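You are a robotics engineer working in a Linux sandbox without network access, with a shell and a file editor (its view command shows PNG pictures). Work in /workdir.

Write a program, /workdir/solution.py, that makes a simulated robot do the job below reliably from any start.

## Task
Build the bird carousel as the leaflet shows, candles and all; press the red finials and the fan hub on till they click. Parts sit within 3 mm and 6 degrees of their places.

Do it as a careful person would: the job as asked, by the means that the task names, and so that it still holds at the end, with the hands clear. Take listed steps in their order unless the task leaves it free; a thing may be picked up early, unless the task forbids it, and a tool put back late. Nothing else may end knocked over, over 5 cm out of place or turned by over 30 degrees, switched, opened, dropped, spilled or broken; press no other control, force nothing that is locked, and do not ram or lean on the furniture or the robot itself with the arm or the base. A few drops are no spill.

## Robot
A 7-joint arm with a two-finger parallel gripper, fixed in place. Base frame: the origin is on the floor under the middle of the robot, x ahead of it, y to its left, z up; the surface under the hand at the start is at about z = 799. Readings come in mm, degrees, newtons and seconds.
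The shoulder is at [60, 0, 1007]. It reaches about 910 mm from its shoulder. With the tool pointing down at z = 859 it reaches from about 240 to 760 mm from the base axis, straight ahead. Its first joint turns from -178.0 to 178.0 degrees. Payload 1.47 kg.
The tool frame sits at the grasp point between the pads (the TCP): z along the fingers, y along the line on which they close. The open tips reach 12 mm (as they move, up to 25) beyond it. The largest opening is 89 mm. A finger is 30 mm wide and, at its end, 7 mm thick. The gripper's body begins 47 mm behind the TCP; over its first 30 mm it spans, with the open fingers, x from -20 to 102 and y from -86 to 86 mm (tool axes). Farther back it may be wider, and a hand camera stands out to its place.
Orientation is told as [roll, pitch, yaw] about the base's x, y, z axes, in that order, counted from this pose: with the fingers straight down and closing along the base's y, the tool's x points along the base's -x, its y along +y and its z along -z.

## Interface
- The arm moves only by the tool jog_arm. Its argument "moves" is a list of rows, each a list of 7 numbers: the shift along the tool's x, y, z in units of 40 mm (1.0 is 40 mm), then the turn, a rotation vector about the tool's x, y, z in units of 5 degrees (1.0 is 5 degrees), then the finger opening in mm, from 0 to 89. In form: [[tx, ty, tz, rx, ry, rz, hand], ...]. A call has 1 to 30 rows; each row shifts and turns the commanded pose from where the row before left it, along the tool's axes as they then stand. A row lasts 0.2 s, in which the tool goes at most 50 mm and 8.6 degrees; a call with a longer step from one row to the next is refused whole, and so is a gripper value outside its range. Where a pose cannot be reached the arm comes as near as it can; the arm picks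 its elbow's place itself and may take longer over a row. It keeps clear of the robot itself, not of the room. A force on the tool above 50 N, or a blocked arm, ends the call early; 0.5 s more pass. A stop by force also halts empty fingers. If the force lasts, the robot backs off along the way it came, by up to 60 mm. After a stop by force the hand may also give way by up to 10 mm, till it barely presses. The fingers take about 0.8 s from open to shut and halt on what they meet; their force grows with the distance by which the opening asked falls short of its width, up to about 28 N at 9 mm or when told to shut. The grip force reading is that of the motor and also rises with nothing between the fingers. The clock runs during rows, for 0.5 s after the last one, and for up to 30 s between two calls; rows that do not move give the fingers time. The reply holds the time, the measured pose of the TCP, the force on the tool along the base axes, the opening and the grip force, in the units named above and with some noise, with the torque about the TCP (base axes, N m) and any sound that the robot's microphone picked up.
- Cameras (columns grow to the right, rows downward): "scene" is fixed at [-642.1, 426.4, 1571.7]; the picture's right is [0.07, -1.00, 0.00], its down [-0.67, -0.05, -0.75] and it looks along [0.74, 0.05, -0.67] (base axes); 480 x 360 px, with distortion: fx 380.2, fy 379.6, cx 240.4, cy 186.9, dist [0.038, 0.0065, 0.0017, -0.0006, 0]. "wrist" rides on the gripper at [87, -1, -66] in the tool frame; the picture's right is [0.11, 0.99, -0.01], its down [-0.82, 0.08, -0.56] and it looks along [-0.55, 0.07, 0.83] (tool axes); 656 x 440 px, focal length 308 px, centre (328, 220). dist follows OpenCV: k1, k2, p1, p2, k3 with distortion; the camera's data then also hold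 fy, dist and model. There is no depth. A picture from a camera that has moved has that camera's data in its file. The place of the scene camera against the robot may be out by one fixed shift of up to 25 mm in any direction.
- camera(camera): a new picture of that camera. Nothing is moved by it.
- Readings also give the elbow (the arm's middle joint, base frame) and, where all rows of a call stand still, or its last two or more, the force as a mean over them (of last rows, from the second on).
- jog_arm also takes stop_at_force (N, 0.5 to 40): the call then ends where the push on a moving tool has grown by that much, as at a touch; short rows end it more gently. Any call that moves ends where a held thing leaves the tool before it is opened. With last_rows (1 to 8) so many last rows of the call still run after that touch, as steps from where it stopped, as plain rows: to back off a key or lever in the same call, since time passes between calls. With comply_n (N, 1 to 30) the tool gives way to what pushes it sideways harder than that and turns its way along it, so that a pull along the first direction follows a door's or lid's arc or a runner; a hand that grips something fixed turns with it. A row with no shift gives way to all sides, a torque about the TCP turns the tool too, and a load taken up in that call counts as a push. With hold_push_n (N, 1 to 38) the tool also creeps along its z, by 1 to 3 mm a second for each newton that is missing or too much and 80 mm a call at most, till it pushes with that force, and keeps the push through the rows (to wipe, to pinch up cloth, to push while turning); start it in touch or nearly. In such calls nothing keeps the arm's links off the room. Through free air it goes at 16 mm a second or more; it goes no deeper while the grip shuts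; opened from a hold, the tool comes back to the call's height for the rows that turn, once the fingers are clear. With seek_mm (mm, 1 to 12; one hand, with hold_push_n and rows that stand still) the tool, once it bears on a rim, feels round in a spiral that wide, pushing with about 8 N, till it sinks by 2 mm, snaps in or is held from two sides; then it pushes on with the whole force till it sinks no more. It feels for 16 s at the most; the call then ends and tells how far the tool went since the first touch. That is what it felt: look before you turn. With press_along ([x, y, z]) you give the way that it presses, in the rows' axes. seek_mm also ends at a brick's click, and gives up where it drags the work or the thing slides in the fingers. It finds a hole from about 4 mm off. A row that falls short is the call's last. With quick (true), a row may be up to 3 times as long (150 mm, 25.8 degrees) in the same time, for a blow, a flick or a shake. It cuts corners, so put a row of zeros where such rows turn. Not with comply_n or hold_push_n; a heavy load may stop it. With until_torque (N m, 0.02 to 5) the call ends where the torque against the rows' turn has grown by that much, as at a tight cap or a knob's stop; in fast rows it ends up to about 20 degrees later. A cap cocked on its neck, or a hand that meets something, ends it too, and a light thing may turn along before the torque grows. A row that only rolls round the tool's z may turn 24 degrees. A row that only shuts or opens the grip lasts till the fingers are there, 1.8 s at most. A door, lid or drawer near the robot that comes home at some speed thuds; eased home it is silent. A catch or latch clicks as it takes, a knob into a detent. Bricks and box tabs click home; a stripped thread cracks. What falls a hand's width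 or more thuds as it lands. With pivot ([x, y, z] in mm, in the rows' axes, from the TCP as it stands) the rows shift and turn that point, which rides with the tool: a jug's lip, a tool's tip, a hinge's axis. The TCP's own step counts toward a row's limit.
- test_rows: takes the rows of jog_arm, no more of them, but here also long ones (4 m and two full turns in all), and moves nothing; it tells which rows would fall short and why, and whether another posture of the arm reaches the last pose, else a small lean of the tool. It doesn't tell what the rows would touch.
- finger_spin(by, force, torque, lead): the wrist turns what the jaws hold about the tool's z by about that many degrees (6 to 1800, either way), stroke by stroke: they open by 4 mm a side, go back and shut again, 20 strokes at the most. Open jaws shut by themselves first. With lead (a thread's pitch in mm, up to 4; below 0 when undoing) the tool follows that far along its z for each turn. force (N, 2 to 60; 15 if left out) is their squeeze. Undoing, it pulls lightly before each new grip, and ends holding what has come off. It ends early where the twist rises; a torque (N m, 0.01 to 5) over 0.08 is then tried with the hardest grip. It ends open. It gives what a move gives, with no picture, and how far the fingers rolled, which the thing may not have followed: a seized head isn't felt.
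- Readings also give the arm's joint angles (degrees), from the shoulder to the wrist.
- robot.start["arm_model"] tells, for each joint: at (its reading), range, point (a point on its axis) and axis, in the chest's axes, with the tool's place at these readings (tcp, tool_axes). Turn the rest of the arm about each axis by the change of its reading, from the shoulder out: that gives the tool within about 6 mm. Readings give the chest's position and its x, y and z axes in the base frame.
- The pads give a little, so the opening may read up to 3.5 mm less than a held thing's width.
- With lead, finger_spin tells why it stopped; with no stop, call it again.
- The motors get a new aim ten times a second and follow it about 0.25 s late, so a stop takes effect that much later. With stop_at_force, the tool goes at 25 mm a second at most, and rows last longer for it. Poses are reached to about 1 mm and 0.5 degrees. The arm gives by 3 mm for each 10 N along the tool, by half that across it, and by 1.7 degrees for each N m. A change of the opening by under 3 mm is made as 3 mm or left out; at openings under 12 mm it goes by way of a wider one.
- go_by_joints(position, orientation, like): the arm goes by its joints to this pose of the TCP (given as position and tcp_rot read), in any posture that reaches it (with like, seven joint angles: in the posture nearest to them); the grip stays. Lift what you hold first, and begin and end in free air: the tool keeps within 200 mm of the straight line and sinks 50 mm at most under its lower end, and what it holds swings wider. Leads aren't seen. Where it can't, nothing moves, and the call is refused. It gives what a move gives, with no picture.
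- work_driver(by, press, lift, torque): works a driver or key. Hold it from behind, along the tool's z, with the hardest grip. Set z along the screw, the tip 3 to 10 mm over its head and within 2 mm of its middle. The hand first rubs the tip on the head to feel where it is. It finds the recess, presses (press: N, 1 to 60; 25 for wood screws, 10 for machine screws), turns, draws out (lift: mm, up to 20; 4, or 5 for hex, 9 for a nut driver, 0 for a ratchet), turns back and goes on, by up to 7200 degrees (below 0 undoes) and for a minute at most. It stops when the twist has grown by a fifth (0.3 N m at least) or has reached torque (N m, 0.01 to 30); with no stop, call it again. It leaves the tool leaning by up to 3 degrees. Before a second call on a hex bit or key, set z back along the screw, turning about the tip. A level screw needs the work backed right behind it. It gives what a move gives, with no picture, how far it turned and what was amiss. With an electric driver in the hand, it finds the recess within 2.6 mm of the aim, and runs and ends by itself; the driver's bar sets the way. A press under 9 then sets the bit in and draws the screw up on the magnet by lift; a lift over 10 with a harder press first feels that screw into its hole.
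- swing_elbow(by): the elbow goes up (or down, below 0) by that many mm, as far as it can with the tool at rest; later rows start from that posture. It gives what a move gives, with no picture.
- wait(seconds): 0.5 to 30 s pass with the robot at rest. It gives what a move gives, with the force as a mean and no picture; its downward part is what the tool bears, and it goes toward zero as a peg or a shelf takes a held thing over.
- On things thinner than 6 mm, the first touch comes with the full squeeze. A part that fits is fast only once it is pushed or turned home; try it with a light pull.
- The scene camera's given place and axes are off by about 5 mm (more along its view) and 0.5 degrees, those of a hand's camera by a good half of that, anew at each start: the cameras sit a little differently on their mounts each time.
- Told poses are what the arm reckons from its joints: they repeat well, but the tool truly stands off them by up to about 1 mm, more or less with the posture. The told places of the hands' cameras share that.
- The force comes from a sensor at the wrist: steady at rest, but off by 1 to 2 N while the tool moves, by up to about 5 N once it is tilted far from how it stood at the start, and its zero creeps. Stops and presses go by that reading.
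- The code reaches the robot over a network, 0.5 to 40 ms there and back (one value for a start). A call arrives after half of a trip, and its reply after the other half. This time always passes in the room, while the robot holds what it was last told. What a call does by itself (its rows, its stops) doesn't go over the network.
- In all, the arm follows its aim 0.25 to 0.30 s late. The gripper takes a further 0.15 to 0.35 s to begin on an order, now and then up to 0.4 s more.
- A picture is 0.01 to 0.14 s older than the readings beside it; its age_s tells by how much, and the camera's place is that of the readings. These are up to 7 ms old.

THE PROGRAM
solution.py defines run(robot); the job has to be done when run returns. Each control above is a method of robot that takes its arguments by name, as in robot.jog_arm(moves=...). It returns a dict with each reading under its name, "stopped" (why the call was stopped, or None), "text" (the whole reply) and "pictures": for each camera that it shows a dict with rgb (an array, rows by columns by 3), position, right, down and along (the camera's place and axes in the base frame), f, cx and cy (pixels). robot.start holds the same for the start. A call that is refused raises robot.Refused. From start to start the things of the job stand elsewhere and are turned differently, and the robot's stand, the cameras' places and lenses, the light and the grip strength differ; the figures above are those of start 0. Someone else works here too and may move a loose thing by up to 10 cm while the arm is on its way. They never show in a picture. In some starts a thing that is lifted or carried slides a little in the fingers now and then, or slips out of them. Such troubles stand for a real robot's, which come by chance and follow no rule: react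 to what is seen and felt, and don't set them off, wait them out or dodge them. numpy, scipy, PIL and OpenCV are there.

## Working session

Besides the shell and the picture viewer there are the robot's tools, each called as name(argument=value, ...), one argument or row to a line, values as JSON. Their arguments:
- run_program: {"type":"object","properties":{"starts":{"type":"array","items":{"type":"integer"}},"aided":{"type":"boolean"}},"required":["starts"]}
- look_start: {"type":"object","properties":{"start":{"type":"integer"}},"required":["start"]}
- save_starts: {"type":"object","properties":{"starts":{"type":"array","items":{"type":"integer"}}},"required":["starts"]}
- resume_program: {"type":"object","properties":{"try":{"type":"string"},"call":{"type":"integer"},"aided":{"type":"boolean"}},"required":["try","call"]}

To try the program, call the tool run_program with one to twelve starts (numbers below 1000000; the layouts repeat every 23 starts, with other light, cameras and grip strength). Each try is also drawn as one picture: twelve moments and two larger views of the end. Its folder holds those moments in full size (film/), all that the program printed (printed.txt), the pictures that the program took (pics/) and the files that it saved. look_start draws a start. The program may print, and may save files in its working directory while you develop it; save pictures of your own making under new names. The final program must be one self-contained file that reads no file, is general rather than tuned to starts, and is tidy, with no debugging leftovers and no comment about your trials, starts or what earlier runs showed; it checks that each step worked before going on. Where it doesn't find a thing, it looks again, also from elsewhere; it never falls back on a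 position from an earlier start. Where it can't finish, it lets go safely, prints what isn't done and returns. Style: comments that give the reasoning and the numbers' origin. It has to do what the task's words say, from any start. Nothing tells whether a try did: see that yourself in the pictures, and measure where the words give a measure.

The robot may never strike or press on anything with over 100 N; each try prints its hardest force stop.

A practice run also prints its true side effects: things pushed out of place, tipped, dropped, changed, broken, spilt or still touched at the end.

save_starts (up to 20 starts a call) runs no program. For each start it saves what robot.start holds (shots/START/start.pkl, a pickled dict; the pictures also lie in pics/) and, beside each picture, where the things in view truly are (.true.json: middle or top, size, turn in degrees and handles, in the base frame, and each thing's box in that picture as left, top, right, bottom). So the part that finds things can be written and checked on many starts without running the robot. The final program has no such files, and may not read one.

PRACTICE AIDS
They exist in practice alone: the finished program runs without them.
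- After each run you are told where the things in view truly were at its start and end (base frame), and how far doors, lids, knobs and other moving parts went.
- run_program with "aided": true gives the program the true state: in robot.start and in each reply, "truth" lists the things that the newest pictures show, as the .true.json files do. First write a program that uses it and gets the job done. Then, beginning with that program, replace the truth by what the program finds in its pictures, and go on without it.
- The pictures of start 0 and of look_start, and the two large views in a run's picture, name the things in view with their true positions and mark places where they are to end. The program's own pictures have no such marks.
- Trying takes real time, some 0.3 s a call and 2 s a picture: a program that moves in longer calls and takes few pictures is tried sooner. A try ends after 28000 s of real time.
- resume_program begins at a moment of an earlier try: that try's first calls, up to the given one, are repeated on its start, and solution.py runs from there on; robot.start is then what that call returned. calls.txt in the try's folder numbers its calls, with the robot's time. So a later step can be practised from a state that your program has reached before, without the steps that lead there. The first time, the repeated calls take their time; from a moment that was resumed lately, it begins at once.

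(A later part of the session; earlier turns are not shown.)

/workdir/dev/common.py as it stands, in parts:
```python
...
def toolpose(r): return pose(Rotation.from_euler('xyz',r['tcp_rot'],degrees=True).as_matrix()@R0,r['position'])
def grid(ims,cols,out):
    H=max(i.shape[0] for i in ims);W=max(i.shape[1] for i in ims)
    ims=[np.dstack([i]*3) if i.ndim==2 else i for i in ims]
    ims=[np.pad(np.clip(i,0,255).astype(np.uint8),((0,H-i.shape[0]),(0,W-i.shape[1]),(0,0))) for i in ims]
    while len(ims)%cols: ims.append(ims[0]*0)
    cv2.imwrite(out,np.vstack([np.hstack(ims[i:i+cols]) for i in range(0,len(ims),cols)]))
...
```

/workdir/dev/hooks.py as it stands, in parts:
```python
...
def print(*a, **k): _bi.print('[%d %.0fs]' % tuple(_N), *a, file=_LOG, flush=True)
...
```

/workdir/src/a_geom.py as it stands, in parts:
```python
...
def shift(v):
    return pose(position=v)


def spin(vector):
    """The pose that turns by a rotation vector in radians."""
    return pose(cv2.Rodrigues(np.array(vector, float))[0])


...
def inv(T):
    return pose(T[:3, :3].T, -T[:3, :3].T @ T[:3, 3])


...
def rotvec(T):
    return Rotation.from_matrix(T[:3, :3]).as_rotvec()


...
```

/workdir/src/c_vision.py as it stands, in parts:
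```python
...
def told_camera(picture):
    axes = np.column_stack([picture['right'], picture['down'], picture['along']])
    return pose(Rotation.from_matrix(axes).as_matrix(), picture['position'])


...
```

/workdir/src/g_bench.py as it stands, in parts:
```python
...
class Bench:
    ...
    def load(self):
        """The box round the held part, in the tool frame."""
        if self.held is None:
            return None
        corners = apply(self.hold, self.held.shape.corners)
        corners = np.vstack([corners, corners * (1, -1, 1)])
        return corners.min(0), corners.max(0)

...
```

```bash
cd /workdir && tail -n +8 runs/012_start22/log.txt | cut -c1-170; cat > dev/ims.py <<'E'
exec(open('/workdir/dev/common.py').read())
# ims.py rundir from to [kind] [cols]
L=pickle.load(open(sys.argv[1]+'/ims.pkl','rb')); a,b=int(sys.argv[2]),int(sys.argv[3]); k=sys.argv[4] if len(sys.argv)>4 else ''
I=[cv2.imdecode(j,1) for n,kind,j in L if a<=n<=b and (not k or kind in k)]
grid(I,min(len(I),6),'/workdir/tmp/m.png')
E
python3 dev/ims.py runs/012_start0 100 150
cat > tmp/t.py <<'E'
exec(open('/workdir/dev/common.py').read())
C=pickle.load(open('runs/012_start0/calls.pkl','rb')); aim=None
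for n,name,k,d in C:
    if name=='go_by_joints': aim=toolpose(dict(position=k['position'],tcp_rot=k['orientation']))
    elif name=='jog_arm' and aim is not None:
        for r in k['moves']: aim=aim@shift(np.array(r[:3])*40)@spin(np.radians(np.array(r[3:6])*5))
    else: continue
    if d['stopped']: aim=None; continue
    if 54<n<100: T=toolpose(d); print(n,name[:3],len(k.get('moves',[])),'e',(T-aim)[:3,3],'r',np.degrees(rotvec(T@inv(aim))),'mv',(T-P)[:3,3].round(),np.array(d['joint angles']))
    P=toolpose(d)
E
python3 tmp/t.py
```

```text
[65 98s]    refit_held turntable m 0.76 d [ 0.25 -0.1  -0.07] r [ 0.07  0.26 -0.01] -> [435.82 -18.86 851.79] z[ 0. -0.  1.] yaw 126.1
[71 104s]    refit_held turntable m 0.83 d [ 0.08  0.04 -0.16] r [-0.03 -0.01  0.08] -> [292.63 289.06 871.61] z[0.01 0.01 1.  ] yaw 101.5
[71 104s]    refit base m 0.82 d [-0.84 -0.17 -0.07] r [-0.04  0.26  0.04] -> [292.57 290.78 806.76] z[0.01 0.   1.  ] yaw 101.6
[74 109s] lower [0. 0.] before [-0.48 -0.89 14.44] after [ 0.92  1.61 -0.86] entry 12.1 False [-0.1  0.3  1.6]
[75 109s]    refit_held turntable m 0.83 d [ 0.48  0.26 -0.12] r [-0.31  0.32  0.06] -> [292.91 290.48 824.31] z[0.01 0.01 1.  ] yaw 102.0
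[78 112s]    refit turntable m 0.78 d [ 0.01 -0.39 -0.15] r [ 0.18 -0.02  0.37] -> [292.69 290.63 824.61] z[ 0. -0.  1.] yaw 102.0
[78 112s] PLAN 1.1s grasp [17.33  0.   35.76] z[-0.5   0.   -0.87] yaw 0.0 costs 1.0 2.1 2.7 lean 30 30 open 18 [  1.   9.   0. 133. -51.  34. -76.] [ 61.  11.   0. 118. 
[83 122s]    refit bird m 0.75 d [ 0.02 -0.39  0.2 ] r [0.04 0.   0.46] -> [553.77 -67.32 806.8 ] z[ 0.   -0.01  1.  ] yaw 119.8
[85 127s] took bird gap 15.7 width 15.6 off [ 0.32 -0.72  0.36]
[87 129s]    refit_held bird m 0.71 d [-0.32 -0.73 -0.12] r [ 0.04 -0.14  0.35] -> [553.09 -67.48 851.97] z[-0.   -0.01  1.  ] yaw 119.4
[93 135s]    refit_held bird m 0.74 d [-0.04 -0.11 -0.02] r [-0.01  0.08  0.01] -> [320.95 296.39 891.38] z[ 0.01 -0.01  1.  ] yaw 102.0
[93 135s]    refit base m 0.82 d [0.67 0.18 0.23] r [ 0.12 -0.17 -0.  ] -> [293.29 290.99 806.99] z[ 0. -0.  1.] yaw 101.6
[93 135s]    refit turntable m 0.78 d [-0.2   0.45 -0.3 ] r [-0.2  -0.13 -0.02] -> [293.31 291.02 824.54] z[-0. -0.  1.] yaw 102.0
[96 139s] lower [0. 0.] before [-0.01  0.24 11.1 ] after [0.39 1.04 5.7 ] entry 7.4 True [ 0.1 -0.5 -0.1]
[98 143s] lower [0.7 0. ] before [ 0.29 -0.46 10.4 ] after [ 0.69 -0.06  5.1 ] entry 7.4 True [-0.3 -0.5  0. ]
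[100 147s] lower [0.35 0.61] before [-1.06 -0.17  9.9 ] after [-0.16 -0.17 -1.9 ] entry 7.4 False [-0.3 -0.5 -0.3]
[101 147s]    refit_held bird m 0.69 d [-0.08  0.02 -0.02] r [ 0.1  -0.2  -0.13] -> [321.84 297.62 846.93] z[0.   0.01 1.  ] yaw 102.0
[104 150s]    refit bird m 0.66 d [-1.75  2.6  -0.08] r [ 0.03 -0.    0.26] -> [319.91 299.62 848.5 ] z[-0. -0.  1.] yaw 102.3
[104 150s] PLAN 0.7s grasp [-17.73   0.    39.66] z[ 0.5   0.   -0.87] yaw 180.0 costs 2.9 0.4 3.4 lean 30 30 open 18 [ -9.  23.   0. 109.  33.  61.  55.] [ 67.   5.   0.
[111 158s]    refit bird m 0.81 d [0.85 0.76 0.2 ] r [0.01 0.   0.14] -> [572.81  39.31 807.  ] z[ 0.01 -0.    1.  ] yaw 97.0
[113 164s] took bird gap 7.6 width 15.6 off [ 0.23 -1.86 -5.79]
[114 165s]    TEXT jog_arm stopped in row 3: the held thing left the tool; the commanded pose is now the measured one
[114 165s] Traceback (most recent call last):
  File "solution.py", line 1478, in run
    try: b.build()
         ~~~~~~~^^
  File "solution.py", line 1420, in build
    self.take(part)
    ~~~~~~~~~^^^^^^
  File "solution.py", line 1358, in take
    arm.move(shift(20 * Z) @ arm.tool, shift(45 * Z) @ arm.tool, step=8, rest=1)
    ~~~~~~~~^^^^^^^^^^^^^^^^^^^^^^^^^^^^^^^^^^^^^^^^^^^^^^^^^^^^^^^^^^^^^^^^^^^^
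  File "solution.py", line 927, in move
    raise Trouble(stopped or 'the arm fell short of a pose')
<run_path>.Trouble: stopped in row 3: the held thing left the tool; the commanded pose is now the measured one

[114 165s] real 154.85156321525574 cpu 33.96672012
56 jog 4 e [-0.31  0.07 -0.39] r [-0.28 -0.22  0.2 ] mv [  3.  71. -24.] [  22.4   43.     2.6   46.5   -1.8   90.6 -152.9]
58 go_ 0 e [ 0.05 -0.17 -0.31] r [-0.12 -0.04 -0.  ] mv [ 1. -0. -1.] [ 24.8  43.   -2.8  46.6   1.8  90.4 135.8]
59 jog 2 e [ 0.1  -0.44 -0.72] r [-0.23 -0.08 -0.  ] mv [ 0. -0. -0.] [ 24.8  43.   -2.8  46.6   1.8  90.4 135.7]
61 jog 13 e [-0.5  -0.85 -0.3 ] r [ 0.1  -0.02 -0.16] mv [ -1.   0. -64.] [ 25.1  39.9  -2.9  62.5   2.3  77.5 135.3]
62 jog 3 e [-0.4  -0.85 -0.1 ] r [ 0.1  -0.02 -0.16] mv [0. 0. 0.] [ 25.1  39.9  -2.9  62.5   2.3  77.5 135.3]
63 jog 8 e [-0.22 -0.63 -0.3 ] r [ 0.1  -0.02 -0.16] mv [ 0.  0. 45.] [ 25.   41.2  -3.   52.9   2.4  85.8 135.5]
65 jog 3 e [-0.03 -0.57  0.07] r [ 0.1  -0.02 -0.16] mv [-16.  -7.  60.] [ 24.9  39.4  -3.2  45.8   2.4  94.7 135.5]
66 go_ 0 e [-0.34 -0.21 -0.51] r [-0.23 -0.08 -0.28] mv [-410.  -45.   -1.] [ 46.5 -40.2   2.4 136.1   1.7  84.6  66.2]
67 jog 2 e [-0.27 -0.08  0.2 ] r [ 0.07 -0.13 -0.06] mv [  0.   0. -12.] [ 46.5 -40.6   2.3 138.4   1.9  82.4  65.6]
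69 jog 4 e [-0.08  0.05 -0.09] r [0.12 0.01 0.17] mv [ 21.  66. -27.] [ 46.6 -26.8   6.3 133.5   3.4  73.7  68.9]
71 jog 1 e [-0.29 -0.39 -0.08] r [-0.05 -0.08  0.04] mv [ -0.  -0. -27.] [ 48.  -26.3   5.3 137.6   3.   69.   70.4]
72 jog 3 e [-0.3  -0.18 -0.08] r [-0.23 -0.16 -0.09] mv [ 0.  1. -4.] [ 48.  -26.    5.4 138.1   3.1  68.3  70.4]
73 jog 15 e [-0.06 -0.04  1.34] r [ 0.04 -0.18 -0.22] mv [  0.   0. -16.] [ 47.9 -25.6   5.5 140.5   3.5  65.1  70. ]
75 jog 3 e [-0.06  0.06  0.14] r [ 0.04 -0.18  0.28] mv [ 0.  0. -1.] [ 48.  -25.6   5.4 140.6   3.4  65.   69.5]
76 jog 6 e [-0.65  0.02  0.65] r [ 0.04 -0.18  0.28] mv [ 0. -0. 65.] [ 47.2 -27.3   5.5 131.1   3.4  76.1  69.4]
78 go_ 0 e [-0.02 -0.52 -0.31] r [ 0.27  0.18 -0.26] mv [ 326. -135.  -98.] [ 21.1  40.9   0.6  63.  -13.5 103.3 -26.5]
79 jog 2 e [ 0.07  0.08 -0.69] r [-0.17  0.3  -0.02] mv [  0.   1. -26.] [ 21.4  41.6   0.6  66.3 -14.1  99.7 -25.6]
81 jog 4 e [ 0.12 -0.64 -0.42] r [-0.11  0.09 -0.03] mv [ 44. -57. -21.] [ 16.3  48.5  -1.1  58.4 -15.3  98.7 -31.8]
83 jog 13 e [ 0.36 -0.1   0.45] r [-0.16 -0.13  0.08] mv [-21. -23. -56.] [ 14.6  44.   -1.1  75.1 -16.1  86.3 -30. ]
84 jog 3 e [ 0.56 -0.1  -0.55] r [-0.16 -0.13  0.08] mv [ 0.  0. -1.] [ 14.6  44.1  -1.1  75.1 -16.1  86.2 -30. ]
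85 jog 8 e [ 0.46  0.63 -0.45] r [-0.16 -0.13 -0.02] mv [ 0.  1. 45.] [ 14.8  41.5  -1.1  72.1 -16.   91.7 -31.4]
87 jog 4 e [ 0.23  0.01 -1.16] r [-0.06  0.13  0.03] mv [ 0. -1. 98.] [ 15.3  40.   -1.5  58.7 -16.3 106.2 -35.6]
88 go_ 0 e [-0.27 -0.19 -0.31] r [-0.29  0.07 -0.08] mv [-340.  111.    0.] [ 21.9 -19.5   2.3 134.7  17.6  90.7  31.7]
89 jog 3 e [ 0.32 -0.68 -0.66] r [ 0.01  0.02 -0.22] mv [  1.  -0. -38.] [ 21.8 -17.3   2.5 139.3  18.2  84.   29.5]
91 jog 4 e [-0.06  0.58 -0.22] r [ 0.07  0.12 -0.21] mv [  0.  73. -21.] [ 26.   -8.5   8.4 134.9  23.1  77.4  35.7]
93 jog 1 e [ 0.11  0.18 -0.57] r [-0.12  0.21 -0.14] mv [  1.  -2. -29.] [ 26.   -5.7   8.8 137.   23.   72.8  34.6]
94 jog 2 e [ 0.43 -0.36 -0.12] r [-0.23  0.29 -0.03] mv [ 0. -0. -3.] [ 26.1  -5.3   8.8 137.2  23.1  72.2  34.4]
```

View /workdir/tmp/m.png

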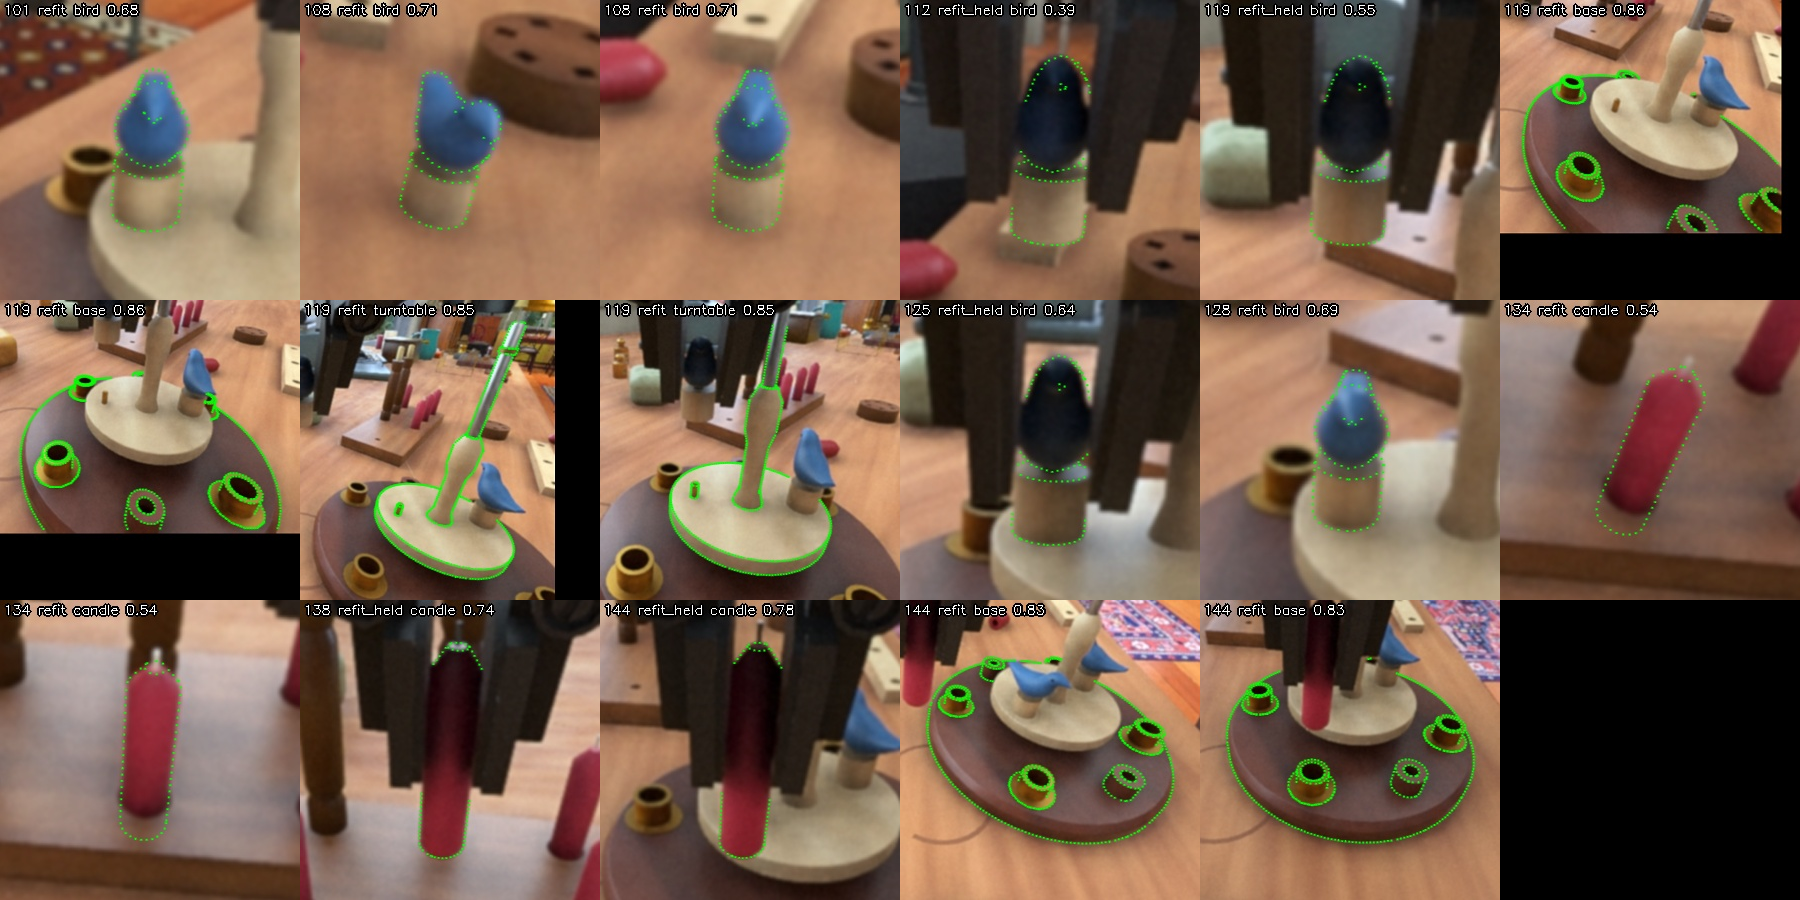

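```bash
cd /workdir && cat > tmp/t.py <<'E'
exec(open('/workdir/dev/common.py').read())
C=pickle.load(open('runs/012_start0/calls.pkl','rb')); M=pickle.load(open('runs/012_start0/state.pkl','rb'))['mount']
E=[]
for n,name,k,d in C:
    if name=='camera':
        if n>1:
            T=told_camera(json.load(open('runs/012_start0/pics/%03d_wrist.json'%n)))@inv(M); E.append([*(inv(P)@T)[:3,3],*np.degrees(rotvec(inv(P)@T))])
    else: P=toolpose(d)
print(np.mean(E,0),np.std(E,0)); print(json.load(open('runs/012_start0/pics/144_wrist.json')))
for n,name,k,d in C[143:156]: 
    if name!='camera': print(n,d['position'],d['tcp_rot'],d['joint angles'],d['torque'])
E
ls runs/012_start0/pics | sed -n '5,12p'; python3 tmp/t.py
```

```text
001_wrist.json
001_wrist.png
006_wrist.json
006_wrist.png
008_wrist.json
008_wrist.png
010_wrist.json
010_wrist.pngTraceback (most recent call last):
  File "/workdir/tmp/t.py", line 7, in <module>
    T=told_camera(json.load(open('runs/012_start0/pics/%03d_wrist.json'%n)))@inv(M); E.append([*(inv(P)@T)[:3,3],*np.degrees(rotvec(inv(P)@T))])
                            ~~~~^^^^^^^^^^^^^^^^^^^^^^^^^^^^^^^^^^^^^^^^^^
FileNotFoundError: [Errno 2] No such file or directory: 'runs/012_start0/pics/005_wrist.json'
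```

```bash
cd /workdir && sed -i "s|^E=\[\]|E=[]; F=iter(sorted(glob.glob('runs/012_start0/pics/*_wrist.json'))[2:])|; s|'runs/012_start0/pics/%03d_wrist.json'%n|next(F)|; s|144_wrist|006_wrist|" tmp/t.py && python3 tmp/t.py
```

```text
[-0.01 -0.29 -0.11  0.08 -0.05 -0.03] [0.13 0.16 0.17 0.05 0.07 0.04]
{'position': [457.9, -34.3, 1199.1], 'right': [-0.0801, -0.9968, 0.0003], 'down': [-0.9968, 0.0801, -0.0033], 'along': [0.0034, -0.0006, -1.0], 'f': 308.5, 'cx': 328.0, 'cy': 220.0, 'age_s': 0.026}
145 [229.1, 339.8, 889.1] [0.0, -15.2, -48.0] [58.4, -5.8, 11.8, 136.4, -14.5, 57.4, -53.1] [0.01, -0.01, 0.0]
146 [230.1, 339.8, 883.6] [0.0, -15.2, -48.0] [58.3, -5.2, 11.8, 136.8, -14.8, 56.5, -52.9] [0.01, 0.02, 0.0]
147 [230.2, 340.1, 880.2] [0.0, -15.2, -48.1] [58.2, -4.8, 11.9, 137.0, -15.0, 55.9, -52.6] [0.01, 0.03, -0.01]
148 [230.3, 338.7, 883.6] [0.0, -15.2, -48.1] [58.2, -5.4, 11.9, 137.0, -14.8, 56.5, -53.0] [-0.01, 0.02, -0.01]
149 [230.3, 339.1, 880.3] [0.0, -15.2, -48.0] [58.1, -5.0, 11.9, 137.1, -15.0, 55.9, -52.7] [0.0, 0.04, -0.01]
150 [230.4, 340.0, 883.7] [0.0, -15.2, -48.0] [58.1, -5.2, 12.0, 136.7, -14.8, 56.5, -52.9] [0.01, 0.04, -0.01]
151 [230.3, 340.5, 880.2] [0.7, -15.1, -48.2] [58.0, -5.2, 12.1, 137.5, -15.3, 55.2, -52.2] [-0.02, 0.04, -0.02]
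152 [228.8, 340.0, 883.1] [0.0, -15.2, -48.0] [58.1, -5.2, 12.2, 136.8, -14.7, 56.5, -52.8] [-0.04, 0.05, -0.02]
153 [228.8, 340.2, 880.4] [0.0, -15.2, -48.0] [58.0, -4.9, 12.3, 137.0, -14.9, 56.0, -52.5] [-0.03, 0.06, -0.02]
154 [228.8, 338.7, 883.6] [0.0, -15.2, -48.0] [58.0, -5.5, 12.3, 137.1, -14.6, 56.5, -52.9] [-0.01, 0.07, -0.02]
155 [228.9, 339.1, 880.2] [0.0, -15.2, -48.0] [57.9, -5.1, 12.3, 137.2, -14.8, 55.9, -52.6] [-0.04, 0.03, -0.02]
156 [229.8, 339.0, 883.6] [0.0, -15.2, -48.0] [57.8, -5.4, 12.3, 136.9, -14.7, 56.5, -53.0] [-0.02, 0.01, -0.01]
```

```bash
cd /workdir && wc -l src/*.py dev/*.py && cat src/a_geom.py src/b_kit.py
```

```text
   202 src/a_geom.py
   137 src/b_kit.py
   265 src/c_vision.py
   209 src/d_find.py
   128 src/e_arm.py
   163 src/f_plan.py
   135 src/g_bench.py
   182 src/h_job.py
    41 dev/common.py
     9 dev/crops.py
    54 dev/hooks.py
     5 dev/ims.py
    24 dev/kin0.py
    43 dev/lib0.py
    27 dev/m_base.py
    51 dev/m_parts.py
    28 dev/m_parts2.py
    66 dev/measure.py
    17 dev/mont.py
    12 dev/t_clutter.py
    25 dev/t_find.py
    23 dev/t_plan.py
     5 dev/t_plan0.py
     6 dev/x_run.py
     8 dev/x_survey.py
  1865 total
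import collections
import functools
import itertools

import cv2
import numpy as np
from scipy import ndimage
from scipy.spatial import ConvexHull, cKDTree
from scipy.spatial.transform import Rotation

X, Y, Z = np.eye(3)


# ---------------------------------------------------------------------------------------------
# Poses (4 x 4 matrices; millimetres and degrees)
# ---------------------------------------------------------------------------------------------

def norm(v):
    return np.linalg.norm(v, axis=-1)


def unit(v):
    v = np.asarray(v, float)
    return v / np.maximum(norm(v), 1e-12)[..., None]


def pose(rotation=np.eye(3), position=(0, 0, 0)):
    T = np.eye(4)
    T[:3, :3], T[:3, 3] = rotation, position
    return T


def shift(v):
    return pose(position=v)


def spin(vector):
    """The pose that turns by a rotation vector in radians."""
    return pose(cv2.Rodrigues(np.array(vector, float))[0])


def turn(axis, degrees):
    return spin(unit(axis) * np.radians(degrees))


def about(point, T):
    """The motion T, made about `point` instead of the origin."""
    return shift(point) @ T @ shift(-np.asarray(point))


def inv(T):
    return pose(T[:3, :3].T, -T[:3, :3].T @ T[:3, 3])


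def apply(T, points):
    return np.asarray(points) @ T[:3, :3].T + T[:3, 3]


def rotvec(T):
    return Rotation.from_matrix(T[:3, :3]).as_rotvec()


def angle(a, b):
    return np.degrees(np.arccos(np.clip(np.sum(unit(a) * unit(b), -1), -1, 1)))


def heading(degrees):
    return np.array([np.cos(np.radians(degrees)), np.sin(np.radians(degrees)), 0.0])


def bearing(v):
    return np.degrees(np.arctan2(v[1], v[0]))


def wrap(degrees, period=360):
    return (degrees + period / 2) % period - period / 2


def frame(z, x, position=(0, 0, 0)):
    """The pose with its z along `z` and its x as near to `x` as can be."""
    z = unit(z)
    y = unit(np.cross(z, x))
    return pose(np.column_stack([np.cross(y, z), y, z]), position)


def swing(a, b):
    """The least turn that takes direction a to direction b."""
    return turn(np.cross(a, b), angle(a, b))


def apart(A, B):
    """Distance and angle between two poses."""
    return norm(A[:3, 3] - B[:3, 3]), np.degrees(norm(rotvec(inv(A) @ B)))


def between(A, B, t):
    T = A @ spin(rotvec(inv(A) @ B) * t)
    T[:3, 3] = A[:3, 3] + t * (B[:3, 3] - A[:3, 3])
    return T


# ---------------------------------------------------------------------------------------------
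# Shapes
# ---------------------------------------------------------------------------------------------

def loft(rings):
    """Corners and triangles of the closed solid through rings that run anticlockwise."""
    rings = np.asarray(rings, float)
    count, n = rings.shape[:2]
    i, j = np.arange(n), (np.arange(n) + 1) % n
    last = (count - 1) * n
    faces = [np.c_[np.full(n, count * n), j, i], np.c_[np.full(n, count * n + 1), last + i, last + j]]
    for k in range(0, last, n):
        faces += [np.c_[k + i, k + j, k + n + j], np.c_[k + i, k + n + j, k + n + i]]
    return np.vstack([*rings, rings[0].mean(0), rings[-1].mean(0)]), np.vstack(faces)


def lathe(profile, at=(0, 0, 0), sides=20):
    """A turned solid from its (radius, height) pairs, bottom first."""
    circle = np.array([heading(360 * k / sides) for k in range(sides)])
    circle /= 1 - (np.pi / sides) ** 2 / 3      # the polygon's mean radius is then the circle's
    return loft([circle * r + Z * z + at for r, z in profile])


def prism(outline, low, high, T=np.eye(4)):
    return loft([apply(T, [(x, y, z) for x, y in outline]) for z in (low, high)])


def block(low, high, T=np.eye(4)):
    (x0, y0, z0), (x1, y1, z1) = low, high
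    return prism([(x0, y0), (x1, y0), (x1, y1), (x0, y1)], z0, z1, T)


class Shape:
    """A triangle mesh that can tell which of its edges a camera sees."""

    def __init__(self, solids, scale=1.0):
        starts = np.cumsum([0] + [len(corners) for corners, _ in solids])
        self.corners = np.vstack([corners for corners, _ in solids]) * scale
        self.faces = np.vstack([faces + k for (_, faces), k in zip(solids, starts)])
        a, b, c = self.corners[self.faces.T]
        cross = np.cross(b - a, c - a)
        self.normals, self.areas = unit(cross), norm(cross) / 2
        self.offsets = np.sum(self.normals * a, 1)
        # The solids are closed, so after sorting each edge comes twice in a row, once per face.
        edges = np.sort(self.faces[:, [0, 1, 1, 2, 2, 0]].reshape(-1, 2), 1)
        order = np.lexsort(edges.T)
        self.edges, self.sides = edges[order[::2]], order.reshape(-1, 2) // 3
        self.sharp = angle(*self.normals[self.sides.T]) > 55
        self.low, self.high = self.corners.min(0), self.corners.max(0)
        self.middle = (self.low + self.high) / 2
        self.radius = norm(self.corners - self.middle).max()

    def skin(self, spacing):
        """Points spread evenly over the surface, and their normals."""
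        total = np.cumsum(self.areas)
        face = np.searchsorted(total, np.arange(spacing ** 2 / 2, total[-1], spacing ** 2))
        weights = np.random.default_rng(0).dirichlet((1, 1, 1), len(face))
        return np.einsum('nk,nkj->nj', weights, self.corners[self.faces[face]]), self.normals[face]

    def points(self):
        """The surface as a cloud of points, for telling what comes near it."""
        cell = 2.5 if self.areas.sum() < 20000 else 4
        points = np.vstack([self.corners, self.skin(cell / 2.5)[0]])
        return points[np.unique(np.round(points / cell), axis=0, return_index=True)[1]]

    def hides(self, eye, points, slack=0.7):
        """Which points lie behind the shape as seen from `eye` (all in the shape's frame)."""
        hidden = np.zeros(len(points), bool)
        rays = unit(points - eye)
        near = np.flatnonzero(norm(np.cross(self.middle - eye, rays)) < self.radius)
        if len(near):
            height = self.normals @ eye - self.offsets
            front = np.flatnonzero(height > 0)
            a, b, c = self.corners[self.faces[front].T] - eye
            r = rays[near]
            i, j = np.nonzero((r @ np.cross(a, b).T <= 0) & (r @ np.cross(b, c).T <= 0)
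                              & (r @ np.cross(c, a).T <= 0))
            i, j = near[i], front[j]
            depth = height[j] / np.maximum(-np.sum(rays[i] * self.normals[j], 1), 1e-9)
            hidden[i[depth < norm(points[i] - eye) - slack]] = True
        return hidden

    def outline(self, eye, spacing, creases=True):
        """Points on the edges seen from `eye`: (edge, share along it, point, outward, on the rim)."""
        front = (self.normals @ eye > self.offsets)[self.sides]
        rim = front[:, 0] != front[:, 1]
        seen = np.flatnonzero(rim | (self.sharp & front[:, 0] & creases))
        a, b = self.corners[self.edges[seen].T]
        across = np.cross(b - a, unit(a - eye))
        length = norm(across)
        total = np.cumsum(length)
        marks = np.arange(spacing / 2, total[-1] if len(seen) else 0, spacing)
        k = np.searchsorted(total, marks)
        share = 1 - (total[k] - marks) / length[k]
        points = a[k] + share[:, None] * (b - a)[k]
        outward = unit(across[k])
        outward[np.sum(outward * self.normals[self.sides[seen[k]]].sum(1), 1) < 0] *= -1
        # A hair outside the edge, so that its own faces do not count as hiding it.
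        keep = ~self.hides(eye, points + 0.05 * outward)
        return seen[k][keep], share[keep], points[keep], outward[keep], rim[seen[k]][keep]


# ---------------------------------------------------------------------------------------------
# The kit. Sizes are those of a mid-sized kit, from outlines fitted to close-up pictures; a kit
# differs from them by one common factor, which is measured on the base. Each part's z points up
# in the finished carousel. Pegs have about 0.4 mm of play a side in their holes.
# ---------------------------------------------------------------------------------------------

PLATE_TOP, SOCKET_TOP = 18.0, 31.0              # above the base's underside
CUPS = [66 * heading(a) for a in (50, 130, 230, 310)]
SOCKETS = [64 * X, -64 * X]                     # the bridge's end holes are as far apart
DISC_TOP, PIN_TOP, COLLAR_TOP, SPINDLE_TOP = 24.0, 32.0, 139.0, 151.3   # above the turntable's foot
PINS = [29 * Y, -29 * Y]
PILLAR_FOOT, PILLAR_SHOULDER, PILLAR_TOP = 12.0, 107.0, 127.0
BRIDGE_TOP, HUB_TOP, FINIAL_TOP, VANE_PEG = 11.0, 18.0, 25.0, 13.3
HUB_HOLE = 16.0                                 # radius at which the six square holes lie
RACK_TOP, BOARD_TOP = 17.0, 19.0                # the boards that hold the candles and the vanes


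def ring(radius, at):
    """The rim of a hole in a flat face, as a disc without thickness."""
    return lathe([(radius, -0.01), (radius, 0.01)], at, 14)


def base_solids():
    def tube(outer, inner, at):
        return [lathe([(outer, PLATE_TOP), (outer, SOCKET_TOP)], at, 14), ring(inner, at + SOCKET_TOP * Z)]

    solids = [lathe([(83.7, 0), (85.7, 2.5), (85.7, 12.8), (81.7, PLATE_TOP)], sides=56)]
    solids += tube(7.5, 3.2, 0 * X)
    for at in SOCKETS:
        solids += tube(8.5, 4.2, at)
    for at in CUPS:
        solids += tube(8.8, 6.7, at) + [ring(13.4, at + (PLATE_TOP + 0.7) * Z)]
    return solids


def turntable_solids():
    shaft = [(7.8, DISC_TOP), (5.3, 31.6), (5.3, 58.5), (7.4, 66.8), (7.4, 81), (4, 88.3), (2.95, 88.3),
             (2.95, 136.2), (3.7, 136.2), (3.7, COLLAR_TOP), (2.95, COLLAR_TOP), (2.95, 150), (1.8, SPINDLE_TOP)]
    return [lathe([(2.8, 0), (2.8, 15.8)], sides=10), lathe([(41.8, 15.8), (41.8, DISC_TOP)], sides=40),
            lathe(shaft, sides=12)] + [lathe([(1.9, DISC_TOP), (1.9, PIN_TOP)], at, 8) for at in PINS]


def bird_solids():
    # Elliptic sections from tail to beak: x, bottom, top, half width.
    sections = [(-20.9, 25.9, 28.2, 2.9), (-16, 21.9, 28.2, 4.2), (-10, 17.8, 28.2, 5.9), (-4, 14.9, 29.7, 7.8),
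                (2, 14.1, 31.5, 8.4), (7, 16.1, 34.2, 7.2), (11, 20, 38.8, 5.8), (15, 31.3, 38.8, 3.6),
                (18, 33.7, 37.6, 2.5), (22.1, 34.5, 35.6, 0.6)]
    circle = [heading(a) for a in range(0, 360, 30)]
    body = [[(x, w * c, (low + high + (high - low) * s) / 2) for c, s, _ in circle] for x, low, high, w in sections]
    return [loft(body), lathe([(7.9, 0), (7.9, 13.9)], sides=16)]


def candle_solids():
    return [lathe([(5.4, 0), (6.4, 1), (6.4, 51.5), (2.4, 57.5)], sides=16)]


def pillar_solids():
    return [lathe([(2.8, 0), (3.8, 1), (3.8, PILLAR_FOOT), (7.9, PILLAR_FOOT), (7.9, 22.4), (6.7, 27), (7.9, 31.8),
                   (7.9, 87.5), (6.7, 92), (7.9, 96.8), (7.9, PILLAR_SHOULDER), (3.8, PILLAR_SHOULDER),
                   (3.8, 126), (2.8, PILLAR_TOP)], sides=14)]


def bridge_solids():
    holes = [ring(4.5, at + z * Z) for at in (*SOCKETS, 0 * X) for z in (0, BRIDGE_TOP)]
    return [block((-79, -11, 0), (79, 11, BRIDGE_TOP))] + holes


def finial_solids():
    return [lathe([(9.4, 0), (9.35, 6), (9, 15.5), (6, 20), (0.4, FINIAL_TOP)]), ring(4.2, 0 * Z)]


def hub_solids():
    low, high = (HUB_HOLE - 3.2, -3.2, HUB_TOP - 0.01), (HUB_HOLE + 3.2, 3.2, HUB_TOP + 0.01)
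    holes = [block(low, high, turn(Z, 60 * k)) for k in range(6)]
    return [lathe([(24, 0), (24, HUB_TOP)], sides=32), ring(3.3, 0 * Z)] + holes


def vane_solids():
    """The origin is where the peg leaves the stem; the blade lies along x, pitched by 30 degrees."""
    half = [(32.3, 7.1), (60, 18.1), (67.5, 20), (70.3, 19.2), (72, 16.9), (74.1, 13), (76.8, 7), (78, 2)]
    blade = prism([(x, -y) for x, y in half] + half[::-1], -1, 1, shift(6.2 * Z) @ turn(X, 30))
    return [block((-4.1, -4.85, 0), (35.8, 4.85, 12.3)), block((-2.8, -2.8, -VANE_PEG), (2.8, 2.8, 0)), blade]


SOLIDS = {'base': base_solids(), 'turntable': turntable_solids(), 'bird': bird_solids(),
          'candle': candle_solids(), 'pillar': pillar_solids(), 'bridge': bridge_solids(),
          'finial': finial_solids(), 'hub': hub_solids(), 'vane': vane_solids(),
          'rack': [block((-112.5, -42, 0), (112.5, 42, RACK_TOP))],
          'board': [block((-100, -56, 0), (100, 56, BOARD_TOP))]}


class Body:
    """A rigid thing of known shape, and where it is believed to be."""

    def __init__(self, kind, shape, T):
        self.kind, self.shape, self.pose = kind, shape, T

    @property
    def middle(self):
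        return apply(self.pose, self.shape.middle)

    @property
    def points(self):
        return apply(self.pose, self.shape.points)

    def moved(self, T):
        return Body(self.kind, self.shape, T)

    def hides(self, eye, points):
        back = inv(self.pose)
        return self.shape.hides(apply(back, eye), apply(back, points))


# ---------------------------------------------------------------------------------------------
# The hand, in the tool frame. Sizes are from the robot's description and its own pictures.
# ---------------------------------------------------------------------------------------------

WIDE_OPEN = 89


def tip_reach(opening):
    """How far the fingertips stand beyond the TCP; they swing on an arc (felt against a table)."""
    return float(np.interp(opening, (0, 8, 15, 30, 50, 70, 89), (24.3, 25, 25.2, 24.8, 22.8, 18.7, 12.4)))


def finger_boxes(opening):
    """(low, high) corners of one finger's plate, the rib on its back, its knuckle and its links."""
    g, tip = opening / 2, tip_reach(opening)
    return [((-15, g, tip - 41), (15, g + 7.2, tip)), ((-8, g + 7, tip - 41), (8, g + 12, tip - 12)),
            ((-15, g + 1, tip - 60), (15, g + 24, tip - 38)), ((-19, 0, -80), (19, g + 42, tip - 56))]


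# The camera on its bracket, the gripper's housing, and the wrist behind it.
HAND_BOXES = [((0, -24, -100), (108, 24, -47)), ((-20, -50, -80), (20, 50, -47)),
              ((-42, -58, -150), (60, 58, -75)), ((-48, -48, -290), (48, 48, -150))]
```

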